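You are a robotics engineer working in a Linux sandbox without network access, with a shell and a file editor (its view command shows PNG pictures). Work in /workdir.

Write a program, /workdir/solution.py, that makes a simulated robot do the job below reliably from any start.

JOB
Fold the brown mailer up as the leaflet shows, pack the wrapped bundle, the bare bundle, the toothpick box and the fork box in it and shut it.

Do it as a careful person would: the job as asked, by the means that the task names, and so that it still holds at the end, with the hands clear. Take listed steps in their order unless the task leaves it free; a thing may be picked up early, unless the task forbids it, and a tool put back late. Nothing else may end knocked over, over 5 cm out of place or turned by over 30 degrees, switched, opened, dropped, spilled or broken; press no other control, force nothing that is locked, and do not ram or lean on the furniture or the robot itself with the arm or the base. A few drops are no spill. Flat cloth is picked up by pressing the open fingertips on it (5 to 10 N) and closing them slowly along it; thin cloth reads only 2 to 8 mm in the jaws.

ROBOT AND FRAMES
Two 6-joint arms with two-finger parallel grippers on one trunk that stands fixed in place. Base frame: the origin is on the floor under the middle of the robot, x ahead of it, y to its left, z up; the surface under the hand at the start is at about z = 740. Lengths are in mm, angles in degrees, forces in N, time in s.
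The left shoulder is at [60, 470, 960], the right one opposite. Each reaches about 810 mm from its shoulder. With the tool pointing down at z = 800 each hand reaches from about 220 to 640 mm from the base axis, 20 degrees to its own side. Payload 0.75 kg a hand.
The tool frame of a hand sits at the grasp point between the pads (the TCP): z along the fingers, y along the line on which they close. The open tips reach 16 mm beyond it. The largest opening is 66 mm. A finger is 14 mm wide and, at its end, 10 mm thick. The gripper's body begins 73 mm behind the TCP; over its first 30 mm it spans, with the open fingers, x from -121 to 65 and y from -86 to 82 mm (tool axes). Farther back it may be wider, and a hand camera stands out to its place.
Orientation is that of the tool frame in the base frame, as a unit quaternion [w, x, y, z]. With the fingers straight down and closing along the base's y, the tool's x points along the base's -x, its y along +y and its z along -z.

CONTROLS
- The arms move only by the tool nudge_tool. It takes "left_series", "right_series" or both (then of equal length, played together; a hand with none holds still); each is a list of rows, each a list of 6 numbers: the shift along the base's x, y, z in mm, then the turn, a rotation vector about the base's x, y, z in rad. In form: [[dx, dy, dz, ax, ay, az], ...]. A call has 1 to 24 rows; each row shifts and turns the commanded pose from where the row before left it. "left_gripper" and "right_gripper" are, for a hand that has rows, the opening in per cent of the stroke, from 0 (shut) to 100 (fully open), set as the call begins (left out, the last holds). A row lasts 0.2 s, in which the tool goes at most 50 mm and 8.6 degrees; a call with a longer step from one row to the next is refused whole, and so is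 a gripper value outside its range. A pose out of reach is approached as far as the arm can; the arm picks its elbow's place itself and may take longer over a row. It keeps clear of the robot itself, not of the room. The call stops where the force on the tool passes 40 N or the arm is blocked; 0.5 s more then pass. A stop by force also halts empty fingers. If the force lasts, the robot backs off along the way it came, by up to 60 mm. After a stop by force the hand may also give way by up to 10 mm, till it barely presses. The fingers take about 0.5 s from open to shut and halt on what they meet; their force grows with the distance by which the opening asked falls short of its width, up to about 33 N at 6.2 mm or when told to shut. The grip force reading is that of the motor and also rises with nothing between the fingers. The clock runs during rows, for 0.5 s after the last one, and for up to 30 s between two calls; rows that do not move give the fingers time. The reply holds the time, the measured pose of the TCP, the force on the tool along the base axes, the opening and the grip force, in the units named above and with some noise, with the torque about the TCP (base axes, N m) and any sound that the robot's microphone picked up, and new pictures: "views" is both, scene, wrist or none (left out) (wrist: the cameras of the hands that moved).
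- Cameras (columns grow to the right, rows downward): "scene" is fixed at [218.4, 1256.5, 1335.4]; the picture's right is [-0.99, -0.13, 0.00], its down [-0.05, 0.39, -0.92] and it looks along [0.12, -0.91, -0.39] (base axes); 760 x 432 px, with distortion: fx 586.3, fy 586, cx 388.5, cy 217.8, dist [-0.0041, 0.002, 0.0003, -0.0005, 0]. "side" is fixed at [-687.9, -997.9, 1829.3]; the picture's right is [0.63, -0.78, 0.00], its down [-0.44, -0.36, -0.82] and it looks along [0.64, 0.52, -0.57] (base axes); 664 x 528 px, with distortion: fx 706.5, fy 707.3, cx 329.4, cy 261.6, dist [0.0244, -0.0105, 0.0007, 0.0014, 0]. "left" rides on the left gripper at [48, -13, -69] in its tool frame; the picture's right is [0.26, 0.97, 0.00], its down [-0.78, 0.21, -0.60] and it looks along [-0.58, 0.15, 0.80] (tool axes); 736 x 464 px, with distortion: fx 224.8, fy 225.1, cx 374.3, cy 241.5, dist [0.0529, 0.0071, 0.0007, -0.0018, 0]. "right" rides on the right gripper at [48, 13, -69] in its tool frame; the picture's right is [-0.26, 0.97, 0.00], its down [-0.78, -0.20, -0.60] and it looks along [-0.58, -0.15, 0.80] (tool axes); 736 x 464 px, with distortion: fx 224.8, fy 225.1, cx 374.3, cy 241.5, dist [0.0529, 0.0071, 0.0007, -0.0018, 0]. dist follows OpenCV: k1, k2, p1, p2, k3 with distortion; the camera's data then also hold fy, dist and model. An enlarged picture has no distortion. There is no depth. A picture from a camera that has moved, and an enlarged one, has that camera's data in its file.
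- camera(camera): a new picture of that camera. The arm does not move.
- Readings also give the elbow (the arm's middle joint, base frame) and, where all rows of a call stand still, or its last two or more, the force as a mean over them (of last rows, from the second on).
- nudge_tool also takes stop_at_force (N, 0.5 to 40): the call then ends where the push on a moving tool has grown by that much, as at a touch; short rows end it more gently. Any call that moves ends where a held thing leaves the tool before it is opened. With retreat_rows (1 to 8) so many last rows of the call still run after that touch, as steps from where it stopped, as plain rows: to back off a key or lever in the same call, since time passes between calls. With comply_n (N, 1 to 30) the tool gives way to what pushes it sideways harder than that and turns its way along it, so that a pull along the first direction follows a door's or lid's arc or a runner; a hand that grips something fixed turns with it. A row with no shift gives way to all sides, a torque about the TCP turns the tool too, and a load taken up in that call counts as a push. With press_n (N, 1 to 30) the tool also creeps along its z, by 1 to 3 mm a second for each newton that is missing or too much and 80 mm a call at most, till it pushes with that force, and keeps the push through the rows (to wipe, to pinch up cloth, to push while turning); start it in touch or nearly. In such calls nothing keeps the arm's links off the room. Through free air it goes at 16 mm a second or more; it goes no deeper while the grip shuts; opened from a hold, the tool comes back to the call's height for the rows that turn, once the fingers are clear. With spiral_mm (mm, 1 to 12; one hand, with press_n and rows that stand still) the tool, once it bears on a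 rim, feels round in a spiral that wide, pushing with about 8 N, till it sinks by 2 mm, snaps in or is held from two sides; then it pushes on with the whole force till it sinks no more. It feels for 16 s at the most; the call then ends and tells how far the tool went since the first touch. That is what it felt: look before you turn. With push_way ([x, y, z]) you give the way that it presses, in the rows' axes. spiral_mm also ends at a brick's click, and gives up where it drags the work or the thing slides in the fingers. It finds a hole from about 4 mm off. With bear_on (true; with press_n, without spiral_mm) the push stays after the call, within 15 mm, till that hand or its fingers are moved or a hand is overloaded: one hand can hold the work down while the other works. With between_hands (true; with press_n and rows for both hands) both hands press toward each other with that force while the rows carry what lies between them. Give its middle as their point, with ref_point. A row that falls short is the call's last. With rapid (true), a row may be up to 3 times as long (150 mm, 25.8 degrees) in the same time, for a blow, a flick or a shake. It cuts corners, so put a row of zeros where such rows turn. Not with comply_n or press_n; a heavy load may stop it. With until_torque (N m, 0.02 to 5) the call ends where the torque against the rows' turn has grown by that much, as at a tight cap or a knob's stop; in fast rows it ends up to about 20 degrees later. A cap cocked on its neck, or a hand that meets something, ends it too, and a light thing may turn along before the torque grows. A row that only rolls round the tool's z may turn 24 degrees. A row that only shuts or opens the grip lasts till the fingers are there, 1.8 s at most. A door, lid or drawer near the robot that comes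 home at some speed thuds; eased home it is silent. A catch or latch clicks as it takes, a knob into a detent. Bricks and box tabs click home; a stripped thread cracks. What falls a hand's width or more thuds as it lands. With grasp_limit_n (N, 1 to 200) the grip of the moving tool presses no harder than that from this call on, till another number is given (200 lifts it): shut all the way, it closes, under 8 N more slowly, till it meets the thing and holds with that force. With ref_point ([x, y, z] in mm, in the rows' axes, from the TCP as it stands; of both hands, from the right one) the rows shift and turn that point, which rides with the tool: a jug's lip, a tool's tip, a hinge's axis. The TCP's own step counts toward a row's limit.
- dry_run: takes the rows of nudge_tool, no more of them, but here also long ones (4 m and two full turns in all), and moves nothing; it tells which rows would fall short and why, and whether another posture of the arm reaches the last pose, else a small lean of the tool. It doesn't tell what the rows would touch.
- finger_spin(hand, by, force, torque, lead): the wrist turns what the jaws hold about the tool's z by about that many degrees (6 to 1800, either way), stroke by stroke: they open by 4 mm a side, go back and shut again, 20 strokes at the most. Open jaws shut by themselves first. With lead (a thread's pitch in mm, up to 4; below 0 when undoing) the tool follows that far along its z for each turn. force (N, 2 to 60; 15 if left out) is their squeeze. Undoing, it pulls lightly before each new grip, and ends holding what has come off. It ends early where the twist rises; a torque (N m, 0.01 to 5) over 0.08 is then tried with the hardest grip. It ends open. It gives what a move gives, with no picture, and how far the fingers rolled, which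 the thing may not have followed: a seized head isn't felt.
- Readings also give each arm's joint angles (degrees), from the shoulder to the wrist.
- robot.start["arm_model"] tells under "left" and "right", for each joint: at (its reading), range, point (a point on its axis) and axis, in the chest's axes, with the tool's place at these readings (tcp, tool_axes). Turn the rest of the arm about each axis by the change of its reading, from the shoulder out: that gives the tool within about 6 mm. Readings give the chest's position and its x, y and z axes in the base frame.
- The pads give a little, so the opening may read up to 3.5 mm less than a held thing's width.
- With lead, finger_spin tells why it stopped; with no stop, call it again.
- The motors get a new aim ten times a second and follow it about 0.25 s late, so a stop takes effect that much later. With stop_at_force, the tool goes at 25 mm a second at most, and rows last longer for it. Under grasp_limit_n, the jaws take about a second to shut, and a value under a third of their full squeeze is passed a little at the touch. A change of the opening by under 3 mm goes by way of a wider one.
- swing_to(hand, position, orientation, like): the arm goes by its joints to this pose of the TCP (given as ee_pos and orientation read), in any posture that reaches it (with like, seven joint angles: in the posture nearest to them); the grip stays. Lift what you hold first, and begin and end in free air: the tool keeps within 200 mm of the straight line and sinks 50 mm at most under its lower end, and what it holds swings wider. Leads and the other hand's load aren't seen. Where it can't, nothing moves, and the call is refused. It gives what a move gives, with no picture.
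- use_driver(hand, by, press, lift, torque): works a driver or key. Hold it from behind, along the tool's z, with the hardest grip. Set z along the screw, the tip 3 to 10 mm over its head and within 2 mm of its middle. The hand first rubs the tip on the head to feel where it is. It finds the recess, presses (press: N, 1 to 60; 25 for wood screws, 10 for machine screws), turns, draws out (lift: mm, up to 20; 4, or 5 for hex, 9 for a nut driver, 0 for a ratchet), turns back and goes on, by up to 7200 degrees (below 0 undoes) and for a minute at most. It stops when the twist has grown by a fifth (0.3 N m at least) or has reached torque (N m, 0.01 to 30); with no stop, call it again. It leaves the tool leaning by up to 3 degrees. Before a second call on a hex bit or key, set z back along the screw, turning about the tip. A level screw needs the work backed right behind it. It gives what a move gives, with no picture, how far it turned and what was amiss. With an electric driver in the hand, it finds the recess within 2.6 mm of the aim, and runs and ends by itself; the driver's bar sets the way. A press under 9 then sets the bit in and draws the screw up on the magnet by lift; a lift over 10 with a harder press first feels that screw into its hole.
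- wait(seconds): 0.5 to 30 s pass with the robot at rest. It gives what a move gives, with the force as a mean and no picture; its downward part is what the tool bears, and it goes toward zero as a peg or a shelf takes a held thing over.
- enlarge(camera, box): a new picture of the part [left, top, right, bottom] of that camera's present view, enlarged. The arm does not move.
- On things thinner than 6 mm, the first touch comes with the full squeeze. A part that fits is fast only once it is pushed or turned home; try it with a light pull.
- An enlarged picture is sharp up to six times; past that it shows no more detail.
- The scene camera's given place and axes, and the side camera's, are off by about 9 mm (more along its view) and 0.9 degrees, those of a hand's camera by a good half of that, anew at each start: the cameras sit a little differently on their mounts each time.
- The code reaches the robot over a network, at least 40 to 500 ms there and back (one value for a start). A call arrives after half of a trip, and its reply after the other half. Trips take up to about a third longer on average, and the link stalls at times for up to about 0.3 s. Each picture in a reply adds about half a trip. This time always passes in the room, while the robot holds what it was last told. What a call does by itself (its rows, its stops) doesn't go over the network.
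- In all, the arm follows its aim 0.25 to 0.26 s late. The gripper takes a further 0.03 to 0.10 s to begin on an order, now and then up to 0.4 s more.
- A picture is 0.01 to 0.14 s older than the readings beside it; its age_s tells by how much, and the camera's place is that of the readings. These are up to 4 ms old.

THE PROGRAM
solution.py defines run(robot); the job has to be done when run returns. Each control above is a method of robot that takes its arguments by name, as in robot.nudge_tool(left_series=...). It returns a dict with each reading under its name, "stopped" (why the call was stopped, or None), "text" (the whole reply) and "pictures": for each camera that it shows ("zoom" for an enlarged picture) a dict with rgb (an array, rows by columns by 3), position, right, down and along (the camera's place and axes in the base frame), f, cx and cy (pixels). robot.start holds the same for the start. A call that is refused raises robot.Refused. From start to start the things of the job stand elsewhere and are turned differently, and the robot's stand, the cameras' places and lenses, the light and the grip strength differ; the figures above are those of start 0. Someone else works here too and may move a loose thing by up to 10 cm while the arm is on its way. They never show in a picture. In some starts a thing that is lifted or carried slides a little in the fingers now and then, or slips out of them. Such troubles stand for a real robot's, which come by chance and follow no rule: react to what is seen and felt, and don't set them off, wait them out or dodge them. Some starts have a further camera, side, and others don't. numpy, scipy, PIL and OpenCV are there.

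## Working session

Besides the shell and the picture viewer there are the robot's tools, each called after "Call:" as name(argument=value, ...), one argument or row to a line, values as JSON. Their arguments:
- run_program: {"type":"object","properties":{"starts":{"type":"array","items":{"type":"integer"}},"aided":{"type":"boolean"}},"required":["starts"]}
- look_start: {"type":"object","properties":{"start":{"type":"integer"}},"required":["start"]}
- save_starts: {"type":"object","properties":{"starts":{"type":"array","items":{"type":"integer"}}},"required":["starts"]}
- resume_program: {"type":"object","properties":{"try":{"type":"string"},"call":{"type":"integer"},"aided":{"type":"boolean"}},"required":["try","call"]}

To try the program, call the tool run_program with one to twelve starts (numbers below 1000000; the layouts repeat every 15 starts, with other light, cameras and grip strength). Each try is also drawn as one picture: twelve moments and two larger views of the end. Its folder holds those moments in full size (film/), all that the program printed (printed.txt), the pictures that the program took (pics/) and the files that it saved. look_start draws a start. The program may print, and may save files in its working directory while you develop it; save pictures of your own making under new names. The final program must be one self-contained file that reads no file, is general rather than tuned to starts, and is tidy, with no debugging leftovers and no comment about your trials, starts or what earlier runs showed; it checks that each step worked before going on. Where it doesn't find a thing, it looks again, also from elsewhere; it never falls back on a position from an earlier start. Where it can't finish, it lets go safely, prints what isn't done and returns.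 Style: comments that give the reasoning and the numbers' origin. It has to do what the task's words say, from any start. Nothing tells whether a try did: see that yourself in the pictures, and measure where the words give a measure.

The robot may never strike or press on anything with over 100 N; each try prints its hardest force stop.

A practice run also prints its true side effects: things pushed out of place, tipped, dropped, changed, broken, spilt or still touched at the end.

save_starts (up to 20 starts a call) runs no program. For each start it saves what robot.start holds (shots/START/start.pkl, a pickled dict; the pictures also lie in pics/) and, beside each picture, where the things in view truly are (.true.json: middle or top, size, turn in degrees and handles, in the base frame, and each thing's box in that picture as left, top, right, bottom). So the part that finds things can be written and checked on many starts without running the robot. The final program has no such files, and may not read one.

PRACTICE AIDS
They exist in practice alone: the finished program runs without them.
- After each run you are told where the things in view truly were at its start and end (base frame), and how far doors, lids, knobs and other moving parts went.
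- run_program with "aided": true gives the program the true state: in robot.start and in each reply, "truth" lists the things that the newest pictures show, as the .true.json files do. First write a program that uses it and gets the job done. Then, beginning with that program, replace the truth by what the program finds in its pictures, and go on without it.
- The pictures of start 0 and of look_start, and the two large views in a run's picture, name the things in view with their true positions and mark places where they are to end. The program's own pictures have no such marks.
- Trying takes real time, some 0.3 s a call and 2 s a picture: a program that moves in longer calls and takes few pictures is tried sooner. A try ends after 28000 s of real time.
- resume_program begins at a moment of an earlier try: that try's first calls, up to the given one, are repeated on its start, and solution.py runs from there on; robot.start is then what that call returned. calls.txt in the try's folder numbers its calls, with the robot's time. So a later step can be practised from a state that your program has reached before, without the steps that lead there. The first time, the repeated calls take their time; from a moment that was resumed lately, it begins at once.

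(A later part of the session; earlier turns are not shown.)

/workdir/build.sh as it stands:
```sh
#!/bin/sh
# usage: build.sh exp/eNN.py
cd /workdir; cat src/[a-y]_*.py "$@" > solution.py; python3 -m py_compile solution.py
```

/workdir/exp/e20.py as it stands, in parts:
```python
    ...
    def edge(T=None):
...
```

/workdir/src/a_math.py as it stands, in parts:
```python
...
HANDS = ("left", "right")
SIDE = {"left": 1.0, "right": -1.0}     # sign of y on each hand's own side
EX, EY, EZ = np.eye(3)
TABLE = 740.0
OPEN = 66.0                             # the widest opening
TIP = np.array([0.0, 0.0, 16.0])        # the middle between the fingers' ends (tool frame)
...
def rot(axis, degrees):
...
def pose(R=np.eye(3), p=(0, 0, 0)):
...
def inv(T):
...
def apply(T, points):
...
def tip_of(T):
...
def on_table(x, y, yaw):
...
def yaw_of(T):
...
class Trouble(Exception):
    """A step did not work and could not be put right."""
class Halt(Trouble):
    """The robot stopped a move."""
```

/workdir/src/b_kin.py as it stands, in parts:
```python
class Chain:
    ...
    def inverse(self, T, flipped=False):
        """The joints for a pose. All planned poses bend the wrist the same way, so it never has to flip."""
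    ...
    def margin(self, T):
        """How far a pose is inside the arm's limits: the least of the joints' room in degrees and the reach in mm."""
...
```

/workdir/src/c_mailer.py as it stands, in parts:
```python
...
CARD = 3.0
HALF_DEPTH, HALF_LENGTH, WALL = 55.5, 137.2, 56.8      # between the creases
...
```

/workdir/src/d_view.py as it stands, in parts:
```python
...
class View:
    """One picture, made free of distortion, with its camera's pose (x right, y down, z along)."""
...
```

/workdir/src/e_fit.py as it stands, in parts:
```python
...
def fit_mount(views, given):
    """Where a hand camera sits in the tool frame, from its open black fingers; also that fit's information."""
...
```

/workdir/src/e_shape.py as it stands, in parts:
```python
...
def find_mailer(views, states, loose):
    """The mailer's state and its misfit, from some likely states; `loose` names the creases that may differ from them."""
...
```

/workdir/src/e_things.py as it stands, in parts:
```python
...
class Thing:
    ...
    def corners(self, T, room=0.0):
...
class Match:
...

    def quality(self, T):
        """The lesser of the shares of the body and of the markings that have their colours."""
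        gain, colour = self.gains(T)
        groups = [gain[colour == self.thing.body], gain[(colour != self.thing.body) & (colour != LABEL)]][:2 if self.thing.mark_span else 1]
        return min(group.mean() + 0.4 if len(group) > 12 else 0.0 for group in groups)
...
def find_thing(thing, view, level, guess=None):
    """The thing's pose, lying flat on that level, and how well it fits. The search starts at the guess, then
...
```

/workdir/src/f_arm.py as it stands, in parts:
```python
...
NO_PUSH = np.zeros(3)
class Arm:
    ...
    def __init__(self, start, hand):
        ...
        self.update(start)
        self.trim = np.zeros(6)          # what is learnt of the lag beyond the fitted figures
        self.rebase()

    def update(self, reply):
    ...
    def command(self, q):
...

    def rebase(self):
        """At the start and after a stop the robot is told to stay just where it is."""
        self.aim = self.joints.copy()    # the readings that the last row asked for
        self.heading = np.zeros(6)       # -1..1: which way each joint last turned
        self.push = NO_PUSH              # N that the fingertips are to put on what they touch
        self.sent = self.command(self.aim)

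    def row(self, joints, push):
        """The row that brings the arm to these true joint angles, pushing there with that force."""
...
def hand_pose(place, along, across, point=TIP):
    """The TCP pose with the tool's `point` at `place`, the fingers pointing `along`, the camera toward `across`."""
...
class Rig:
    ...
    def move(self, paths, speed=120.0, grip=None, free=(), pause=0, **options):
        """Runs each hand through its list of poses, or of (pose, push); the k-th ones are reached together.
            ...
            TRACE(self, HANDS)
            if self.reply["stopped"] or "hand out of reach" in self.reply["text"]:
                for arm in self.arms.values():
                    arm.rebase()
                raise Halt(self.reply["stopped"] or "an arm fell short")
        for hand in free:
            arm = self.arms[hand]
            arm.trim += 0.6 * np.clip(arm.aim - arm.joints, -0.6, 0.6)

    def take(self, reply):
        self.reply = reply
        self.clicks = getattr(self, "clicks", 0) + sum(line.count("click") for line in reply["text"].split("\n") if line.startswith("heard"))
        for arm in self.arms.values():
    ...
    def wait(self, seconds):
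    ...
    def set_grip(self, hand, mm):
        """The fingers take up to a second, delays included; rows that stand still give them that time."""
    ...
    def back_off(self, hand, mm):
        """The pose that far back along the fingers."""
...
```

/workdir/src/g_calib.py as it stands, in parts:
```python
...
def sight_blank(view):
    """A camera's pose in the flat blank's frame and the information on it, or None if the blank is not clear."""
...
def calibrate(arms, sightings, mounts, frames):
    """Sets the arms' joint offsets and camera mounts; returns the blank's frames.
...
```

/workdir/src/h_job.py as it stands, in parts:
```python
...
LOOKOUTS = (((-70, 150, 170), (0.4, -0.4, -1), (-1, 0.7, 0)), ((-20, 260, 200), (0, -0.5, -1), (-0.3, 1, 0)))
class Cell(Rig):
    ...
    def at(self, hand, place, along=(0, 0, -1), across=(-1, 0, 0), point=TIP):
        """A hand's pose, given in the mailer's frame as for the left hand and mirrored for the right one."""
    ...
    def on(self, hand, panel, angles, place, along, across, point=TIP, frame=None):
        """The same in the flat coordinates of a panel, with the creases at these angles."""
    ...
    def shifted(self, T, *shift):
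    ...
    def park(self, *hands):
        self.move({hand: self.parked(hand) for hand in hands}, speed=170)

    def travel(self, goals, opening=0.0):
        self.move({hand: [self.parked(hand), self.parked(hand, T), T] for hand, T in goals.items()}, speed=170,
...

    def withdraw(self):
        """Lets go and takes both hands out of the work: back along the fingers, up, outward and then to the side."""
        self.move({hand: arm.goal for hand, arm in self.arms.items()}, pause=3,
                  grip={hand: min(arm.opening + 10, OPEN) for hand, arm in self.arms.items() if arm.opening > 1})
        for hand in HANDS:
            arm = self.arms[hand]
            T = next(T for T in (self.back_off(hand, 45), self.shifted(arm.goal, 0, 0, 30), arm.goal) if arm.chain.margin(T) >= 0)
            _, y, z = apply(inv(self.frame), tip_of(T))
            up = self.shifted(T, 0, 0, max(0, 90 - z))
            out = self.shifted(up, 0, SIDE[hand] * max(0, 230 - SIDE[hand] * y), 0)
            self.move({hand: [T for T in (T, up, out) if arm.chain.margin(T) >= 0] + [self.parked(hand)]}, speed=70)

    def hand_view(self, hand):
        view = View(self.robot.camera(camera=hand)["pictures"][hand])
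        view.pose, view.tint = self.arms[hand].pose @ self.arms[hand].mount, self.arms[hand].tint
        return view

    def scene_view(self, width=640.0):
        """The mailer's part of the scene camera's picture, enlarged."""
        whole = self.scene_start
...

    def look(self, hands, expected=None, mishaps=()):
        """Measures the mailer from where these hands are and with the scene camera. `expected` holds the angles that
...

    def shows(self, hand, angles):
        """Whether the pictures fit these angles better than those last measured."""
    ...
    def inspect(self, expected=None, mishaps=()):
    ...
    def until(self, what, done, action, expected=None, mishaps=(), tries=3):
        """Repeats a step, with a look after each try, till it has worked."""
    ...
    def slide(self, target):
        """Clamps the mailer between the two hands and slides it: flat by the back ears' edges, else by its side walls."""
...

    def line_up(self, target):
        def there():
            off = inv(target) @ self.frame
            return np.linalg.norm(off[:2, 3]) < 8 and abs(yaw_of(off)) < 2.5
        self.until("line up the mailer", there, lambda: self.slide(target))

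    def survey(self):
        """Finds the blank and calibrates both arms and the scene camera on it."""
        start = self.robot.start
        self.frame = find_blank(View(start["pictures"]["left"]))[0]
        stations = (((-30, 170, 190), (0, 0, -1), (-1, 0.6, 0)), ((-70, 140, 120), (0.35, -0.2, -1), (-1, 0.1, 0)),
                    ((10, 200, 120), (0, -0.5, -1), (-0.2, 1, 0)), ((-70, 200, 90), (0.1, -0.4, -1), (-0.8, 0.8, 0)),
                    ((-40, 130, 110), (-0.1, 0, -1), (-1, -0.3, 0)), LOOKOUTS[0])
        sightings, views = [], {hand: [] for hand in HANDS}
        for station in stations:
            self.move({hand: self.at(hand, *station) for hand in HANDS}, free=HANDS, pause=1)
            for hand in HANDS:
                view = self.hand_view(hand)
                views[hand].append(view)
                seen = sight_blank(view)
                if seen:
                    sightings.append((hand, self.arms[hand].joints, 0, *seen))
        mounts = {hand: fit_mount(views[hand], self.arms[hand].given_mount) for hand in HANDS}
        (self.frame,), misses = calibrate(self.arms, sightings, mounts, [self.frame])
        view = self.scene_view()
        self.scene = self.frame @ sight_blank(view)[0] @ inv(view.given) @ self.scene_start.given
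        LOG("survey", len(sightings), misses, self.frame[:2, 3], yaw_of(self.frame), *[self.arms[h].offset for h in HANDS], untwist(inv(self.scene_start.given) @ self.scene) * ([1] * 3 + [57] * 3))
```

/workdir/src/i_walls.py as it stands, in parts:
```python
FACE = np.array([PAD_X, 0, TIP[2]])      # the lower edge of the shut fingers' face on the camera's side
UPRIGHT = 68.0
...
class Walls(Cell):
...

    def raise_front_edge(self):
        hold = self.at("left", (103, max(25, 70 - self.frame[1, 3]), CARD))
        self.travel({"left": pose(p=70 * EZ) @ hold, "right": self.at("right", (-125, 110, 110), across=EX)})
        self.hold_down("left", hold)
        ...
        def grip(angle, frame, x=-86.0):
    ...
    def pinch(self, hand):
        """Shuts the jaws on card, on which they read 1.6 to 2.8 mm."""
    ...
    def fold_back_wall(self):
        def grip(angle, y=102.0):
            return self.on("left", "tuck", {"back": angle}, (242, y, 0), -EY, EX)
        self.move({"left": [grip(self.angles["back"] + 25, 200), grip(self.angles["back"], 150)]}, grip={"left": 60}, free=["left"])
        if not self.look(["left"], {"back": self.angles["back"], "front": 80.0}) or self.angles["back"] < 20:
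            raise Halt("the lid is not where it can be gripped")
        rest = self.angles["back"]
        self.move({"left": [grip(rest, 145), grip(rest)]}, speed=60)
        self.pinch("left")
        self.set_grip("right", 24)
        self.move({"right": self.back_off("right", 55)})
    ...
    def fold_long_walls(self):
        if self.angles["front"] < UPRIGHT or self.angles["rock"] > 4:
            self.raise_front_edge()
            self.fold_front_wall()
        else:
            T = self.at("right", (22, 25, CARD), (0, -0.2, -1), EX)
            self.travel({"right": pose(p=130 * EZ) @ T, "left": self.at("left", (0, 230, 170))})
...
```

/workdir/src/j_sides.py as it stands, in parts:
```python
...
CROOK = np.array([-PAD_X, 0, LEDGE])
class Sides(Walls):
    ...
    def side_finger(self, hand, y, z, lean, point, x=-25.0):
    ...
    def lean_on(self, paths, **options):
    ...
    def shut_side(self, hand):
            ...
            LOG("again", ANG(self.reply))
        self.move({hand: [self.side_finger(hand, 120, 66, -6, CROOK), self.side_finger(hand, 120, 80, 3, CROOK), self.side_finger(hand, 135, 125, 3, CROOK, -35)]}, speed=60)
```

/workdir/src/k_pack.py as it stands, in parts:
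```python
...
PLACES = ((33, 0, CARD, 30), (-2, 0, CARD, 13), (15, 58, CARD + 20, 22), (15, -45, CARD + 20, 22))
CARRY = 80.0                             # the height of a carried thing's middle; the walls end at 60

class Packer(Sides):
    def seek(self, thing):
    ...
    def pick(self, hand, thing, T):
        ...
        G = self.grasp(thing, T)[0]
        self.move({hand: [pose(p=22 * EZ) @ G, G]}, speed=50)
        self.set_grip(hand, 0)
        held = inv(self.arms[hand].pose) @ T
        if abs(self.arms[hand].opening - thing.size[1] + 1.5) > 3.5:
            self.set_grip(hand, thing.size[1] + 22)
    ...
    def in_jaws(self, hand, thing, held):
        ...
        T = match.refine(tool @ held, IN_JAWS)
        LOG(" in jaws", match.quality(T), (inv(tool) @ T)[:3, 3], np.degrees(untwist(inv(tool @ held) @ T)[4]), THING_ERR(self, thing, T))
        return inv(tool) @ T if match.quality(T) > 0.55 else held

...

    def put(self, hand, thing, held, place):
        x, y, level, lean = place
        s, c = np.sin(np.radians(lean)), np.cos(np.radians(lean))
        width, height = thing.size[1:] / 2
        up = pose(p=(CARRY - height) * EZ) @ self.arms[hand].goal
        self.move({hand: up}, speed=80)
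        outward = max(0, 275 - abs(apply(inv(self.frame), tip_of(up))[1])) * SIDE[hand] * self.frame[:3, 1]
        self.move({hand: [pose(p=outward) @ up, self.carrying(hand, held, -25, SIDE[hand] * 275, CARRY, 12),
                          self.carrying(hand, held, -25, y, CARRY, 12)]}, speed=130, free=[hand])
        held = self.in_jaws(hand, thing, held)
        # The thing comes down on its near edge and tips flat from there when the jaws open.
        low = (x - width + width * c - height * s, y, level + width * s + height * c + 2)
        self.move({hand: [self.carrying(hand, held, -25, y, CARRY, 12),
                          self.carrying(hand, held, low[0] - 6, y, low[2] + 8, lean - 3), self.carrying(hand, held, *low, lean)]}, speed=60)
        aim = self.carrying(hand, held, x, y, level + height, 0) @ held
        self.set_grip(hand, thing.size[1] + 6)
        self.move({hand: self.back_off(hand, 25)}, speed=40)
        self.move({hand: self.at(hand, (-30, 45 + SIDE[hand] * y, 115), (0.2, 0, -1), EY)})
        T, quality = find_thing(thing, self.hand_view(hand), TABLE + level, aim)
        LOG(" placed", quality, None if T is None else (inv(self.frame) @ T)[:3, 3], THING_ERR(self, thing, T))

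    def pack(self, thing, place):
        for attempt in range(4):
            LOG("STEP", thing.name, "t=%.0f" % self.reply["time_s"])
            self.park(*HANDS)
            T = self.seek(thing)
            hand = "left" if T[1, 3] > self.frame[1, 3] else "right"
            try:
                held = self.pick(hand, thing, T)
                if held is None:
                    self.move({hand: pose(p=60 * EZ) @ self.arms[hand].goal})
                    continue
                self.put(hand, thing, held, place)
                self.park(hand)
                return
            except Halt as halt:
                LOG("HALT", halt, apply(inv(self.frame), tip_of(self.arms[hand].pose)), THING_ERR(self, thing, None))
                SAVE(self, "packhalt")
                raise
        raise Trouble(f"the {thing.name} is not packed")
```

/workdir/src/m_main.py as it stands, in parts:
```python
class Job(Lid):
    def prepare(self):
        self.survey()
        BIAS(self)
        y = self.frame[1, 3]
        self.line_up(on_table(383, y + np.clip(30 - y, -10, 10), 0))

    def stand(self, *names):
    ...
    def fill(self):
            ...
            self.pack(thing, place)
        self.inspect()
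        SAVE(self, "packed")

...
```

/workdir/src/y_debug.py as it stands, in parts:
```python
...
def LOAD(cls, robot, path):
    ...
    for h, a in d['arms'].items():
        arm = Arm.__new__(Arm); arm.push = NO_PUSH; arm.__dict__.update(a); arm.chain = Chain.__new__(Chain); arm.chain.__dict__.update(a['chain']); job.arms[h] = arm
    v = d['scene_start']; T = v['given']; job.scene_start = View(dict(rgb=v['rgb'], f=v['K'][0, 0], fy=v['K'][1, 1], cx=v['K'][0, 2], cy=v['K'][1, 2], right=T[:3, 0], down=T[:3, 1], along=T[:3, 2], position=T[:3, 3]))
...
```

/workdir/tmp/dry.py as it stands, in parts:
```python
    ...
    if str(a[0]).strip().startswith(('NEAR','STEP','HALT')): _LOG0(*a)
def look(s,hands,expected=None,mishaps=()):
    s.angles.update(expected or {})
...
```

```bash
cd /workdir; mkdir -p bak/c11a; cp src/*.py bak/c11a/; cat > exp/e_dry.py <<'E'


import copy, re
def go(robot):
    j=Job(Counting(robot)); JOB.append(j); QUIET[0]=1; CHECK[0]=0
    j.frame=on_table(383,30,0)
    j.move({"left":j.at("left",(60,120,120)),"right":j.at("right",(-100,110,160))},free=HANDS)
    j.move({"right":j.at("right",(-125,110,110),across=(0,1,0))}); j.move({"right":j.at("right",(-125,60,110),across=EX)},grip={"right":46,"left":0})
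    def finger(crease,angle,y,lean=24,up=8):
        radius=HALF_DEPTH+112
        R=rot(EY,-lean)@np.diag([1.0,-1,-1])
        place=(-radius*np.cos(np.radians(angle)),y,radius*np.sin(np.radians(angle))-1.5)
        return crease@pose(R,place-R@(FACE-up*EZ))
    first=True
    for by in (-5,30,50):
      j.frame=on_table(383,by,0); crease=j.frame@pose(p=HALF_DEPTH*EX)
      for name,Y,along,across,ly,lean in (("now",max(25,70-by),(0,0,-1),(-1,0,0),0,24),("Y70",70,(0,0,-1),(-1,0,0),0,24),("cam",45,(0,0,-1),(-1,0.7,0),0,24),("cam-",45,(0,0,-1),(-1,-0.7,0),0,24),
                                  ("leanY",45,(0,-0.15,-1),(-1,0,0),0,24),("leanX",45,(-0.1,0,-1),(-1,0,0),0,24),("lean32",45,(0,0,-1),(-1,0,0),0,32),("Y45",45,(0,0,-1),(-1,0,0),0,24),("r-25",45,(0,0,-1),(-1,0,0),-25,24)):
        arms={h:copy.copy(a) for h,a in j.arms.items()}
        H=j.at("left",(103,Y,CARD),along,across); L=[];R=[]; angs=[30,30]+list(range(52,85,2))
        if arms["left"].chain.margin(H)<0: LOG(by,name,"out of reach"); continue
        for k,a in enumerate(angs):
            L.append(arms["left"].row(arms["left"].chain.inverse(H),-15*EZ-2*EX)); R.append(arms["right"].row(arms["right"].chain.inverse(finger(crease,a,ly,lean)),3*EX+EZ))
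        r=robot.dry_run(left_series=np.array(L).tolist(),right_series=np.array(R).tolist())
        if first: LOG(r["text"][:1200]); first=False
        m=re.findall(r"row (\d+): ([^;]*); short by ([\d.]+)",r["text"])
        LOG(by,name,[(angs[int(a)-1],b[-12:],c) for a,b,c in m[:2]],"margin %.0f"%arms["left"].chain.margin(H))
    # what becomes of the commanded pose after a shortfall
    j.frame=on_table(383,30,0); j.park(*HANDS); a=j.arms["right"]; p0=np.array(j.reply["right_ee_pos"])
    r=robot.nudge_tool(right_series=[[40,0,0,0,0,0]]*12); LOG(p0,np.array(r["right_ee_pos"]),[l[:600] for l in r["text"].split("\n") if "reach" in l])
    r=robot.nudge_tool(right_series=[[-40,0,0,0,0,0]]*8); LOG(np.array(r["right_ee_pos"]),[l[:300] for l in r["text"].split("\n") if "reach" in l])
E
./build.sh exp/e_dry.py
```

```text
(no output)
```

Call:
run_program(
  starts=[1],
  aided=true,
)

```text
start 1: the program ran to its end; ended at 25 s after 27 calls; force stops 0; side effects: none; picture: runs/079_start1/film.png
truly, at the start (base frame, mm): brown mailer middle [376.0, 35.0, 741.0], turned -90.0 degrees; wrapped bundle middle [386.0, 353.0, 750.0], turned -100.0 degrees; brown mailer inside top [380.0, 35.0, 743.0], turned -90.0 degrees; bare bundle middle [456.0, -250.0, 750.0], turned -67.0 degrees; toothpick box middle [459.0, 463.0, 750.0], turned -8.0 degrees; fork box middle [357.0, -410.0, 750.0], turned -32.0 degrees; brown mailer left wall top middle [377.0, 233.0, 741.0], turned to 0.0 degrees (shut 90.0, open 0.0); brown mailer left outer wall middle [376.0, 201.0, 741.0], turned to 0.0 degrees (shut 90.0, open 0.0); brown mailer left inner wall middle [377.0, 264.0, 741.0], turned to 0.0 degrees (shut 90.0, open 0.0); brown mailer right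 outer wall middle [375.0, -131.0, 741.0], turned to 0.0 degrees (shut 90.0, open 0.0); brown mailer right front ear middle [292.0, -123.0, 741.0], turned to -0.0 degrees (shut 90.0, open 0.0); brown mailer left back ear middle [459.0, 193.0, 741.0], turned to 0.0 degrees (shut 90.0, open 0.0); brown mailer right wall top middle [374.0, -163.0, 741.0], turned to 0.0 degrees (shut 90.0, open 0.0); brown mailer right inner wall middle [374.0, -194.0, 741.0], turned to 0.0 degrees (shut 90.0, open 0.0); brown mailer left front ear middle [294.0, 194.0, 741.0], turned to -0.0 degrees (shut 90.0, open 0.0); brown mailer right back ear middle [457.0, -124.0, 741.0], turned to 0.0 degrees (shut 90.0, open 0.0)
truly, at the end (base frame, mm): brown mailer middle [376.0, 35.0, 741.0], turned -90.0 degrees; wrapped bundle middle [386.0, 353.0, 750.0], turned -100.0 degrees; brown mailer inside top [380.0, 35.0, 743.0], turned -90.0 degrees; bare bundle middle [456.0, -250.0, 750.0], turned -67.0 degrees; toothpick box middle [459.0, 463.0, 750.0], turned -8.0 degrees; fork box middle [357.0, -410.0, 750.0], turned -32.0 degrees; brown mailer left inner wall middle [377.0, 264.0, 741.0], turned to 0.0 degrees (shut 90.0, open 0.0); brown mailer left wall top middle [377.0, 233.0, 741.0], turned to 0.0 degrees (shut 90.0, open 0.0); brown mailer left outer wall middle [376.0, 201.0, 741.0], turned to 0.0 degrees (shut 90.0, open 0.0); brown mailer right inner wall middle [374.0, -194.0, 741.0], turned to 0.0 degrees (shut 90.0, open 0.0); brown mailer left front ear middle [294.0, 194.0, 741.0], turned to -0.0 degrees (shut 90.0, open 0.0); brown mailer right front ear middle [292.0, -123.0, 741.0], turned to -0.0 degrees (shut 90.0, open 0.0); brown mailer right wall top middle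 [374.0, -163.0, 741.0], turned to 0.0 degrees (shut 90.0, open 0.0); brown mailer right outer wall middle [375.0, -131.0, 741.0], turned to 0.0 degrees (shut 90.0, open 0.0); brown mailer left back ear middle [459.0, 193.0, 741.0], turned to 0.0 degrees (shut 90.0, open 0.0); brown mailer right back ear middle [457.0, -124.0, 741.0], turned to 0.0 degrees (shut 90.0, open 0.0)
truly, parts that move: brown mailer left wall top turns from 90 (shut) to 0 (open) degrees: 0 at the start, 0 to 0 on the way, 0 at the end; brown mailer left outer wall turns from 90 (shut) to 0 (open) degrees: 0 at the start, 0 to 0 on the way, 0 at the end; brown mailer left inner wall turns from 90 (shut) to 0 (open) degrees: 0 at the start, 0 to 0 on the way, 0 at the end; brown mailer right outer wall turns from 90 (shut) to 0 (open) degrees: 0 at the start, 0 to 0 on the way, 0 at the end; brown mailer right front ear turns from 90 (shut) to 0 (open) degrees: -0 at the start, -0 to -0 on the way, -0 at the end; brown mailer left back ear turns from 90 (shut) to 0 (open) degrees: 0 at the start, 0 to 0 on the way, 0 at the end; brown mailer right wall top turns from 90 (shut) to 0 (open) degrees: 0 at the start, 0 to 0 on the way, 0 at the end; brown mailer right inner wall turns from 90 (shut) to 0 (open) degrees: 0 at the start, 0 to 0 on the way, 0 at the end
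```

```bash
cd /workdir; cat runs/079*/log.txt | cut -c1-900
```

```text
every row is in reach
-5 now [] margin 6
-5 Y70 [] margin 5
-5 cam out of reach
-5 cam- out of reach
-5 leanY [] margin 7
-5 leanX out of reach
-5 lean32 out of reach
-5 Y45 out of reach
-5 r-25 out of reach
30 now [(70, 'he other arm', '4.0')] margin 6
30 Y70 [(82, 'he other arm', '8.0')] margin 12
30 cam [(72, 'he other arm', '8.0')] margin 7
30 cam- [(72, 'he other arm', '7.0')] margin 7
30 leanY [(84, 'he other arm', '7.0')] margin 13
30 leanX [(80, 'he other arm', '7.0')] margin 1
30 lean32 [(74, 'he other arm', '3.0')] margin 7
30 Y45 [(72, 'he other arm', '6.0')] margin 7
30 r-25 [] margin 7
50 now [(70, 'he other arm', '7.0')] margin 7
50 Y70 [(80, 'he other arm', '3.0')] margin 15
50 cam [(72, 'he other arm', '8.0')] margin 11
50 cam- [(72, 'he other arm', '7.0')] margin 11
50 leanY [(84, 'he other arm', '6.0')] margin 16
50 leanX [(80, 'he other arm', '8.0')] margin 6
50 lean32 [(74, 'he other arm', '5.0')] margin 11
50 Y45 [(72, 'he other arm', '6.0')] margin 11
50 r-25 [(82, 'he other arm', '6.0')] margin 11
[332.0 -225.4 870.5] [606.1 -224.7 868.4] ['right hand out of reach, approached as far as the arm can: row 7 (row 7: the arm is stretched; short by 7.0 mm and 0.0 degrees)']
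[291.0 -226.8 874.2] []
```

```bash
cd /workdir; for s in 300 302; do sed -n '/STEP lock the right/,/STEP wrapped/p' runs/078_start$s/log.txt | grep -vE 'CK|LOOK|butt' | cut -c1-170; done; grep -h -E 'placed' runs/07[78]*/log.txt | cut -c1-70 | paste - - - - | cut -c1-260
```

```text
STEP lock the right side t=468
lift -0.30 Router=3 Rtop=4 Rinner=4 | 368,27,741/6/0
shows 15819.60 Router=35 Rtop=11 Rinner=10 | 368,28,741/6/0
45 Router=38 Rtop=8 Rinner=8
up Rfront_ear=86 Router=82 Rtop=8 Rinner=7 Rback_ear=87
over Rfront_ear=97 Router=89 Rtop=65 Rinner=24 Rback_ear=96
down Rfront_ear=89 Router=88 Rtop=45 Rinner=91 Rback_ear=89
38 [-31.9 -131.2 63.6] [-10 -2 20] front=74 Rtop=39 Rinner=102
12 [-29.7 -129.9 59.1] [-9 10 22] front=81 back=81 Router=89 Rtop=62 Rinner=107
  SOUND #174 heard: click, click
-6 [-28.9 -125.9 56.3] [-9 9 24] front=83 back=83 Rfront_ear=89 Rtop=81 Rinner=99
STEP lock the left side t=604
lift 0.40 Louter=3 Ltop=4 Linner=4 | 369,26,741/6/0
shows 14982.29 Louter=34 Ltop=12 Linner=11
45 Louter=37 Ltop=9 Linner=8
up Louter=82 Lfront_ear=88 Linner=7
over Louter=86 Lfront_ear=89 Ltop=83 Linner=11 Lback_ear=89
down Louter=87 Ltop=76 Linner=69
38 [-25.8 132.7 65.7] [-3 0 18] Louter=88 Ltop=89 Linner=55
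12 [-27.1 126.2 60.4] [-3 -16 19] Ltop=81 Linner=86 | 368,26,741/6/0
  SOUND #221 heard: click, click
STEP wrapped bundle t=738
STEP lock the right side t=452
lift -0.28 Router=2 Rtop=5 Rinner=4 | 362,11,741/4/0
shows 17078.13 Router=35 Rtop=11 Rinner=10
45 Router=38 Rtop=8 Rinner=7
up Router=83 Rtop=7 Rinner=6 Rfront_ear=87 Rback_ear=87
over Router=91 Rtop=64 Rinner=22 Rfront_ear=101 Rback_ear=101
down Router=88 Rtop=46 Rinner=88 Rfront_ear=89 Rback_ear=89
38 [-28.8 -131.3 65.5] [-6 -3 21] Rtop=39 Rinner=101
12 [-26.5 -129.9 61.1] [-10 6 22] Router=89 Rtop=59 Rinner=108 front=80 back=80
  SOUND #174 heard: click, click
STEP lock the left side t=578
lift 0.11 Louter=2 Ltop=5 Linner=4 | 362,11,741/4/0
shows 15520.89 Louter=34 Ltop=12 Linner=11
45 Louter=38 Ltop=9 Linner=8
up Lfront_ear=88 Louter=82 Ltop=8 Linner=7
over Lfront_ear=89 Louter=86 Ltop=82 Linner=11 Lback_ear=89
down Louter=88 Ltop=80 Linner=64
38 [-27.1 132.4 65.8] [-5 0 18] Ltop=88 Linner=57
12 [-30.3 126.7 60.5] [-4 -14 20] Louter=89 Ltop=82 Linner=85 | 360,11,741/3/0
-6 [-30.3 123.2 59.0] [-4 -12 20] Lfront_ear=90 Louter=90 Ltop=70 Linner=108 Lback_ear=90 | 359,12,741/3/0
  SOUND #224 heard: click, click
STEP wrapped bundle t=723
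 placed 0.67 [35.8 -4.5 13.0] off [7 0 0] 2 t0	 placed 0.69 [-2.8 -3.7 13.0] off [6 4 0] 0 t0	 placed 0.76 [12.7 58.7 33.0] off [4 1 0] 0 t0	 placed 0.94 [11.7 -46.3 33.0] off [4 3 0] 0 t0
 placed 0.63 [33.0 -0.1 13.0] off [ 0 -3  0] 0 t0	 placed 0.65 [-0.9 -2.7 13.0] off [ 0 -1  0] -0 t0	 placed 0.78 [12.6 58.9 33.0] off [-1 -3  0] 1 t0	 placed 0.96 [14.7 -44.0 33.0] off [1 0 0] -1 t0
 placed 0.75 [33.2 -0.7 13.0] off [ 6 -5  0] 1 t0	 placed 0.62 [-4.1 -4.7 13.0] off [ 6 -2  0] -1 t0	 placed 0.80 [13.2 58.0 33.0] off [ 5 -5  0] -0 t0	 placed 0.95 [11.8 -43.7 33.0] off [ 5 -3  0] -1 t0
 placed 0.69 [34.4 -2.3 13.0] off [7 1 0] 1 t0	 placed 0.69 [-6.3 -3.0 13.0] off [5 2 0] -0 t0	 placed 0.78 [11.6 58.0 33.0] off [5 1 0] 1 t0	 placed 0.94 [14.6 -42.1 33.0] off [6 2 0] 0 t0
 placed 0.72 [32.5 -1.7 13.0] off [10 -4  0] -0 t0	 placed 0.70 [-1.6 -0.7 13.0] off [ 9 -3  0] -1 t0	 placed 0.78 [13.0 57.9 33.0] off [ 9 -4  0] -0 t0	 placed 0.91 [14.0 -44.0 33.0] off [ 8 -1  0] -1 t0
 placed 0.76 [35.7 -0.4 13.0] off [ 1 -4  3] 1 t0			
```

```bash
cd /workdir; grep -h MOVED runs/*/log.txt | cut -c1-120 | sort | uniq | head -30; grep -h '^survey' runs/07*/log.txt | cut -c1-75 | sort | uniq | head -30
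```

```text
  MOVED bare bundle t=38 [456.0 -250.0 750.0] -67.00 -> [402.0 -280.0 750.0] -67.00 0 hands [305.6 188.4 908.4] [305.2 -
  MOVED bare bundle t=40 [402.0 -280.0 750.0] -67.00 -> [374.0 -296.0 750.0] -67.00 0 hands [453.8 242.3 766.2] [450.1 -
  MOVED bare bundle t=652 [422.0 -272.0 750.0] -75.00 -> [425.0 -293.0 750.0] -72.00 0 hands [365.1 77.1 744.0] [386.8 -
  MOVED bare bundle t=825 [467.0 -269.0 750.0] -78.00 -> [476.0 -294.0 750.0] -63.00 0 hands [340.2 114.0 815.5] [349.4 
  MOVED wrapped bundle t=0 [464.0 378.0 750.0] -107.00 -> [450.0 389.0 750.0] -107.00 0 hands [522.3 334.0 783.3] [333.4
  MOVED wrapped bundle t=207 [555.0 271.0 750.0] -117.00 -> [548.0 249.0 750.0] -124.00 0 hands [562.8 207.3 840.5] [307
  MOVED wrapped bundle t=327 [488.0 278.0 750.0] -105.00 -> [495.0 242.0 750.0] -111.00 0 hands [560.6 180.5 843.8] [305
  MOVED wrapped bundle t=35 [488.0 278.0 750.0] -105.00 -> [566.0 296.0 750.0] -105.00 0 hands [382.8 142.3 849.3] [367.
  MOVED wrapped bundle t=47 [518.0 333.0 750.0] -109.00 -> [464.0 378.0 750.0] -107.00 0 hands [465.9 354.1 848.6] [333.
  MOVED wrapped bundle t=50 [516.0 339.0 750.0] -77.00 -> [578.0 338.0 750.0] -77.00 0 hands [468.6 324.5 850.3] [334.9 
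  MOVED wrapped bundle t=51 [401.0 352.0 750.0] -95.00 -> [462.0 326.0 750.0] -95.00 0 hands [340.7 356.0 848.2] [331.3 
survey 10 [1.1 1.3 1.4 1.1 2.0 1.8 1.4 1.2 1.6 1.4] [369.6 19.3] 8.57 [-2.3
survey 11 [0.9 0.8 1.9 1.9 1.1 1.7 1.1 1.2 2.0 1.3 0.8] [390.8 62.9] -13.45
survey 11 [1.0 0.7 1.5 2.1 1.5 1.5 1.3 1.4 1.7 1.8 2.7] [391.5 63.0] -13.37
survey 11 [1.2 0.5 1.2 0.8 1.5 1.7 1.8 1.3 1.0 1.0 0.9] [418.0 3.9] 0.70 [-
survey 11 [1.3 1.0 1.2 0.7 1.2 1.4 2.3 1.3 1.3 1.1 1.1] [417.5 3.3] 0.65 [-
survey 11 [1.5 2.2 2.1 2.2 2.5 1.8 1.9 2.0 2.4 2.5 2.0] [382.5 26.3] -9.59 
survey 11 [1.6 1.9 1.3 1.5 2.5 1.3 1.0 2.8 2.2 1.9 2.6] [381.6 37.7] 0.32 [
survey 12 [0.8 2.4 0.9 1.4 2.1 0.8 2.6 2.2 1.6 2.8 1.7 1.3] [353.5 30.9] -1
survey 12 [1.0 1.0 0.9 1.1 1.5 1.2 0.5 1.2 1.3 1.6 1.0 1.0] [405.7 9.4] -4.
survey 12 [1.0 1.9 1.2 1.1 2.0 1.2 1.6 1.7 2.0 3.0 2.1 1.5] [353.6 30.5] -1
survey 12 [1.1 1.1 1.0 1.5 2.4 1.2 1.6 1.4 1.5 1.5 1.9 0.9] [375.4 34.7] -0
survey 12 [1.2 1.7 1.3 1.9 2.0 1.5 1.4 0.9 2.0 1.4 1.2 2.2] [378.0 6.2] -14
survey 12 [1.9 1.2 1.6 2.0 1.4 1.9 1.8 1.3 2.7 1.3 2.2 2.0] [374.2 -13.5] 1
survey 12 [2.1 1.3 1.4 1.5 1.5 1.9 1.8 1.4 2.7 1.3 2.4 1.8] [373.6 -13.6] 1
```

```bash
cd /workdir; python3 - <<'E'
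import re
def sub(path, old, new, count=1):
    s=open(path).read(); assert s.count(old)>=1, (path, old[:60]); open(path,'w').write(s.replace(old,new,count))
# --- arm: shortfalls
sub('src/f_arm.py','''        self.trim = np.zeros(6)          # what is learnt of the lag beyond the fitted figures
''','''        self.trim = np.zeros(6)          # what is learnt of the lag beyond the fitted figures
        self.out_of_step = False         # whether the robot's commanded pose may differ from `sent`
''')
sub('src/f_arm.py','''            if self.reply["stopped"] or "hand out of reach" in self.reply["text"]:
                for arm in self.arms.values():
                    arm.rebase()
                raise Halt(self.reply["stopped"] or "an arm fell short")
        for hand in free:
            arm = self.arms[hand]
            arm.trim += 0.6 * np.clip(arm.aim - arm.joints, -0.6, 0.6)
''','''            if self.reply["stopped"] or "hand out of reach" in self.reply["text"]:
                for arm in self.arms.values():
                    arm.rebase(pushing=not self.reply["stopped"])
                raise Halt(self.reply["stopped"] or "an arm fell short")
        for hand in free:
            arm = self.arms[hand]
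            if arm.out_of_step:
                arm.sent, arm.out_of_step = arm.command(arm.joints), False
            else:
                arm.trim += 0.6 * np.clip(arm.aim - arm.joints, -0.6, 0.6)
''')
sub('src/f_arm.py','''    def rebase(self):
        """At the start and after a stop the robot is told to stay just where it is."""
        self.aim = self.joints.copy()    # the readings that the last row asked for
        self.heading = np.zeros(6)       # -1..1: which way each joint last turned
        self.push = NO_PUSH              # N that the fingertips are to put on what they touch
        self.sent = self.command(self.aim)
''','''    def rebase(self, pushing=False):
        """At the start and after a stop the robot is told to stay just where it is. A call that ends on a row
        out of reach leaves it pushing, with a command that can only be found again in free air."""
        self.aim = self.joints.copy()    # the readings that the last row asked for
        if pushing:
            self.out_of_step = True
        else:
            self.heading = np.zeros(6)   # -1..1: which way each joint last turned
            self.push = NO_PUSH          # N that the fingertips are to put on what they touch
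        self.sent = self.command(self.aim)
''')
# --- cell
s=open('src/h_job.py').read()
a=s.index('    def withdraw(self):'); b=s.index('    def hand_view')
s=s[:a]+'''    def withdraw(self):
        """Lets go and takes both hands out of the work: back along the fingers, up, outward and then to the side.
        The lower hand goes last, as it may be holding the mailer down against a sprung flap."""
        for hand in sorted(HANDS, key=lambda hand: -tip_of(self.arms[hand].pose)[2]):
            arm = self.arms[hand]
            for _ in range(3):
                try:
                    self.move({hand: arm.goal}, pause=3, grip={hand: min(arm.opening + 10, OPEN)} if arm.opening > 1 else None)
                    T = next(T for T in (self.back_off(hand, 45), self.shifted(arm.goal, 0, 0, 30), arm.goal) if arm.chain.margin(T) >= 0)
                    _, y, z = apply(inv(self.frame), tip_of(T))
                    up = self.shifted(T, 0, 0, max(0, 100 - z))
                    out = self.shifted(up, 0, SIDE[hand] * max(0, 230 - SIDE[hand] * y), 0)
                    self.move({hand: [T for T in (T, up, out) if arm.chain.margin(T) >= 0]}, speed=70)
                    self.park(hand)
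                    break
                except Halt:
                    continue

'''+s[b:]
s=s.replace('''for hand in hands}, speed=170)

    def travel''','''for hand in hands}, speed=170, free=hands)

    def travel''')
a=s.index('    def look(self'); b=s.index('    def shows(')
s=s[:a]+'''    def look(self, hands, expected=None, mishaps=(), tolerance=0.09):
        """Measures the mailer from where these hands are and with the scene camera. `expected` holds the angles that
        the last step should have left, `mishaps` those that it may have left. Tells whether the mailer was made out."""
        views = [self.hand_view(hand) for hand in hands] + [self.scene_view()]
        states = [(self.frame, {**self.angles, **angles}) for angles in ([expected, {}, *mishaps] if expected else [{}])]
        loose = [name for name in expected or () if name != "rock"]
        SHOT(self, views, states, loose)
        state, misfit = find_mailer(views, states, loose)
        LOOKED(self, state, misfit, expected or {})
        if misfit < tolerance:
            self.frame, self.angles = state
        return misfit < tolerance

'''+s[b:]
s=s.replace('''    def line_up(self, target):
        def there():
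            off = inv(target) @ self.frame
            return np.linalg.norm(off[:2, 3]) < 8 and abs(yaw_of(off)) < 2.5
        self.until("line up the mailer", there, lambda: self.slide(target))
''','''    def lies_at(self, target, mm, degrees):
        off = inv(target) @ self.frame
        return np.linalg.norm(off[:2, 3]) < mm and abs(yaw_of(off)) < degrees

    def line_up(self, target):
        self.until("line up the mailer", lambda: self.lies_at(target, 8, 2.5), lambda: self.slide(target))
''')
a=s.index('    def survey(self)')
s=s[:a]+'''    def survey(self):
        """Finds the blank and calibrates both arms and the scene camera on it. Tells whether all pictures agree."""
        stations = (((-30, 170, 190), (0, 0, -1), (-1, 0.6, 0)), ((-70, 140, 120), (0.35, -0.2, -1), (-1, 0.1, 0)),
                    ((10, 200, 120), (0, -0.5, -1), (-0.2, 1, 0)), ((-70, 200, 90), (0.1, -0.4, -1), (-0.8, 0.8, 0)),
                    ((-40, 130, 110), (-0.1, 0, -1), (-1, -0.3, 0)), LOOKOUTS[0])
        sightings, views = [], {hand: [] for hand in HANDS}
        for station in stations:
            self.move({hand: self.at(hand, *station) for hand in HANDS}, free=HANDS, pause=1)
            for hand in HANDS:
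                view = self.hand_view(hand)
                views[hand].append(view)
                seen = sight_blank(view)
                if seen:
                    sightings.append((hand, self.arms[hand].joints, 0, *seen))
        if min(sum(sighting[0] == hand for sighting in sightings) for hand in HANDS) < 3:
            return False
        mounts = {hand: fit_mount(views[hand], self.arms[hand].given_mount) for hand in HANDS}
        (self.frame,), misses = calibrate(self.arms, sightings, mounts, [self.frame])
        LOG("survey", len(sightings), misses, self.frame[:2, 3], yaw_of(self.frame), *[self.arms[h].offset for h in HANDS])
        for _ in range(2):
            view = self.scene_view()
            seen = sight_blank(view)
            if seen:
                self.scene = self.frame @ seen[0] @ inv(view.given) @ self.scene_start.given
                return np.median(misses) < 5
            self.park(*HANDS)
        return False

    def find(self):
        """Finds the flat blank, by either hand's camera or the scene camera, and surveys it."""
        views = [View(self.robot.start["pictures"][camera]) for camera in (*HANDS, "scene")]
        for _ in range(3):
            self.frame, agreement = max(map(find_blank, views), key=lambda found: found[1] > 0.5)
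            LOG("find", agreement)
            if agreement > 0.3 and self.survey():
                return
            self.move({hand: hand_pose((330, SIDE[hand] * 150, TABLE + 240), -EZ, -EX) for hand in HANDS}, free=HANDS)
            views = [self.hand_view(hand) for hand in HANDS[::-1]]
        raise Trouble("the flat mailer cannot be made out")
'''
open('src/h_job.py','w').write(s)
sub('src/m_main.py','''        self.survey()
        BIAS(self)
        y = self.frame[1, 3]
        self.line_up(on_table(383, y + np.clip(30 - y, -10, 10), 0))
''','''        self.find()
        BIAS(self)
        self.line_up(self.berth())
''')
# --- walls
sub('src/i_walls.py','''        hold = self.at("left", (103, max(25, 70 - self.frame[1, 3]), CARD))
''','''        hold = self.at("left", (103, 45, CARD), (0, -0.15, -1))
''')
sub('src/i_walls.py','''    def raise_front_edge(self):
''','''    def berth(self):
        """Where the flat blank is worked on: the left hand just reaches its back wall, and the robot's stand leaves
        the right one room at its front edge. Sideways it moves 10 mm at most, for the things that lie beside it."""
        y = self.frame[1, 3]
        return on_table(383, y + np.clip(30 - y, -10, 10), 0)

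    def raise_front_edge(self):
''')
sub('src/i_walls.py','''        if self.angles["front"] < UPRIGHT or self.angles["rock"] > 4:
            self.raise_front_edge()
''','''        if self.angles["front"] < UPRIGHT or self.angles["rock"] > 4:
            if self.angles["front"] < 20 and self.angles["back"] < 45 and not self.lies_at(self.berth(), 20, 6):
                self.line_up(self.berth())
            self.raise_front_edge()
''')
sub('src/i_walls.py','''        def grip(angle, y=102.0):
            return self.on("left", "tuck", {"back": angle}, (242, y, 0), -EY, EX)
        self.move({"left": [grip(self.angles["back"] + 25, 200), grip(self.angles["back"], 150)]}, grip={"left": 60}, free=["left"])
        if not self.look(["left"], {"back": self.angles["back"], "front": 80.0}) or self.angles["back"] < 20:
            raise Halt("the lid is not where it can be gripped")
        rest = self.angles["back"]
        self.move({"left": [grip(rest, 145), grip(rest)]}, speed=60)
        self.pinch("left")
''','''        def grip(angle, y=102.0, roll=0.0):
            return self.on("left", "tuck", {"back": angle}, (242, y, 0), -EY, (1, 0, -roll))
        # Rolled, and then gripping 6 degrees high, the hand keeps its bracket above the things on the table.
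        self.move({"left": [grip(self.angles["back"] + 25, 200), grip(self.angles["back"], 150, 0.2)]}, grip={"left": 60}, free=["left"])
        if not self.look(["left"], {"back": self.angles["back"], "front": 80.0}, tolerance=0.15) or self.angles["back"] < 20:
            raise Halt("the lid is not where it can be gripped")
        rest = self.angles["back"] + 6
        self.move({"left": [grip(rest - 6, 145, 0.2), grip(rest - 4, roll=0.2), grip(rest)]}, speed=60)
        self.pinch("left")
''')
# --- sides: press the hem
sub('src/j_sides.py','''        self.move({hand: [self.side_finger(hand, 120, 66, -6, CROOK), self.side_finger(hand, 120, 80, 3, CROOK), self.side_finger(hand, 135, 125, 3, CROOK, -35)]}, speed=60)
''','''        self.move({hand: [self.side_finger(hand, 120, 66, -6, CROOK), self.side_finger(hand, 118, 80, 3, CROOK), self.side_finger(hand, 118, 76, 3, TIP)]}, speed=60)
        if self.clicks >= 2:
            LOG("locked", ANG(self.reply))
            T = self.side_finger(hand, 131, 60, 0, TIP, -15)
            self.lean_on({hand: [self.shifted(T, 0, 0, 12), T, (T, -20 * EZ)]}, speed=30)
            self.wait(12)
            LOG("hem", apply(inv(self.frame), tip_of(self.arms[hand].pose)), ANG(self.reply))
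            self.lean_on({hand: T}, speed=30)
        self.move({hand: self.side_finger(hand, 135, 125, 3, CROOK, -35)}, speed=60)
''')
# --- packing
s=open('src/k_pack.py').read()
s=s.replace('''CARRY = 80.0                             # the height of a carried thing's middle; the walls end at 60''',
'''# A carried thing's middle (X, Z): 45 mm over the walls, as it may slide and tilt in the jaws.
CARRY_X, CARRY_Z = -15.0, 105.0''')
s=s.replace('''        self.move({hand: [pose(p=22 * EZ) @ G, G]}, speed=50)
        self.set_grip(hand, 0)
        held = inv(self.arms[hand].pose) @ T
''','''        self.move({hand: [pose(p=22 * EZ) @ G, G, (G, -5 * EZ), (G, -1.5 * EZ)]}, speed=50)
        self.set_grip(hand, 0)
        held = inv(self.arms[hand].pose) @ T
        LOG(" gripped", held[:3, 3], self.arms[hand].opening, THING_ERR(self, thing, T))
''')
s=s.replace('''        LOG(" in jaws", match.quality(T),''','''        LOG(" in jaws", match.quality(T, False),''').replace('''match.quality(T) > 0.55 else held''','''match.quality(T, False) > 0.55 else held''')
a=s.index('    def put(self')
s=s[:a]+'''    def put(self, hand, thing, held, place):
        x, y, level, lean = place
        s, c = np.sin(np.radians(lean)), np.cos(np.radians(lean))
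        width, height = thing.size[1:] / 2
        up = pose(p=(CARRY_Z - height) * EZ) @ self.arms[hand].goal
        self.move({hand: up}, speed=80)
        outward = max(0, 275 - abs(apply(inv(self.frame), tip_of(up))[1])) * SIDE[hand] * self.frame[:3, 1]
        self.move({hand: [pose(p=outward) @ up, self.carrying(hand, held, CARRY_X - 10, SIDE[hand] * 275, CARRY_Z, 12),
                          self.carrying(hand, held, CARRY_X, y, CARRY_Z, 12), self.carrying(hand, held, CARRY_X, y, 85, 12)]}, speed=130, free=[hand])
        held = self.in_jaws(hand, thing, held)
        # The thing comes down on its near edge and tips flat from there when the jaws open.
        low = (x - width + width * c - height * s, y, level + width * s + height * c + 2)
        self.move({hand: [self.carrying(hand, held, CARRY_X, y, 80, 12),
                          self.carrying(hand, held, low[0] - 6, y, low[2] + 8, lean - 3), self.carrying(hand, held, *low, lean)]}, speed=60)
        self.set_grip(hand, thing.size[1] + 6)
        self.move({hand: self.back_off(hand, 25)}, speed=40)

    def lies_inside(self, hand, thing, place):
        """Looks into the mailer, then at the mailer itself, and tells whether the thing lies in it."""
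        x, y, level, _ = place
        self.move({hand: self.at(hand, (-30, 45 + SIDE[hand] * y, 115), (0.2, 0, -1), EY)}, grip={hand: thing.size[1] + 6})
        view = self.hand_view(hand)
        T, quality = max((find_thing(thing, view, TABLE + level, self.frame @ pose(rot(EZ, yaw), (x, y, level + thing.size[2] / 2)))
                          for yaw in (90, -90)), key=lambda found: found[1])
        self.inspect()
        LOG(" placed", quality, None if T is None else (inv(self.frame) @ T)[:3, 3], THING_ERR(self, thing, T))
        return quality > 0.4 and (np.abs(thing.corners(inv(self.frame) @ T)[:, :2]) < (HALF_DEPTH + 5, HALF_LENGTH)).all()

    def pack(self, thing, place):
        for attempt in range(5):
            LOG("STEP", thing.name, "t=%.0f" % self.reply["time_s"])
            self.park(*HANDS)
            T = self.seek(thing)
            hand = "left" if T[1, 3] > self.frame[1, 3] else "right"
            try:
                held = self.pick(hand, thing, T)
                if held is None:
                    self.move({hand: pose(p=60 * EZ) @ self.arms[hand].goal})
                    continue
                self.put(hand, thing, held, place)
            except Halt as halt:
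                LOG("HALT", halt, apply(inv(self.frame), tip_of(self.arms[hand].pose)), THING_ERR(self, thing, None))
                SAVE(self, "packhalt")
                self.withdraw()
                self.inspect()
                self.travel({hand: self.at(hand, (-30, 200, 130), (0.2, 0, -1), EY)})
            if self.lies_inside(hand, thing, place):
                return
        raise Trouble(f"the {thing.name} is not packed")
'''
open('src/k_pack.py','w').write(s)
sub('src/e_things.py','''    def quality(self, T):''','''    def quality(self, T, marks=True):''')
sub('src/e_things.py','''[:2 if self.thing.mark_span else 1]''','''[:2 if marks and self.thing.mark_span else 1]''')
sub('src/m_main.py','''        self.inspect()
        SAVE(self, "packed")''','''        SAVE(self, "packed")''')
sub('src/y_debug.py','''arm.push = NO_PUSH;''','''arm.push = NO_PUSH; arm.out_of_step = False;''')
sub('tmp/dry.py','''def look(s,hands,expected=None,mishaps=()):''','''def look(s,hands,expected=None,mishaps=(),tolerance=0):''')
E
cat tmp/geom.py | head -8; python3 tmp/dry.py 5 2>&1 | cut -c1-220
```

```text
exec(open('/workdir/tmp/util.py').read())
from scipy.spatial import cKDTree, ConvexHull
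def _box(x,y,z): return np.array([(a,b,c) for a in x for b in y for c in z],float)
def _surf(V,d=3.5):
    H=ConvexHull(V); out=[]
    for t in V[H.simplices]:
        n=int(max(np.linalg.norm(t[0]-t[1]),np.linalg.norm(t[0]-t[2]),np.linalg.norm(t[1]-t[2]))/d)+1
        a,b=np.meshgrid(np.arange(n+1),np.arange(n+1)); k=a+b<=n
STEP line up the mailer t=3
STEP fold the front and back walls t=17
  NEAR fold_long_walls:fold_front_wall:109 #26 L pad/back 0@2/18
  NEAR fold_long_walls:fold_front_wall:112 #28 R cube/right front ear 3@9/10
  NEAR fold_long_walls:fold_front_wall:113 #29 R cube/right front ear 4@0/15
  NEAR fold_long_walls:fold_back_wall:131 #33 L rail/table 25@39/40
  NEAR fold_long_walls:fold_back_wall:135 #35 L rail/table 25@0/12
STEP fold the left ears t=262
  NEAR <lambda>:fold_ears:36 #66 L rail/table 24@4/5
STEP fold the right ears t=339
  NEAR <lambda>:fold_ears:36 #86 R rail/table 25@4/5
STEP lock the right side t=415
STEP lock the left side t=585
  NEAR shut_side:lean_on:91 #170 L rail/lid 4@4/12
STEP wrapped bundle t=759
  NEAR pack:put:83 #187 L rail/front 1@12/13
STEP bare bundle t=795
STEP toothpick box t=829
STEP fork box t=864
STEP right wing t=898
STEP left wing t=978
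STEP shut the lid t=1065
  NEAR shut:set_backstop:69 #278 R d405/table 22@8/9
  NEAR close_lid:lean_on:91 #298 L cube/tuck 2@9/10
  NEAR close_lid:lean_on:91 #299 L cube/tuck 0@2/6
  NEAR close_lid:lean_on:91 #300 L rail/tuck 0@5/7; L cube/tuck 0@0/7
  NEAR close_lid:lean_on:91 #301 L rail/tuck 0@0/7; L cube/tuck 0@0/7
  NEAR until:shut:149 #308 R d405/table 22@0/13
calls 311 time 1222.5999999999992
```

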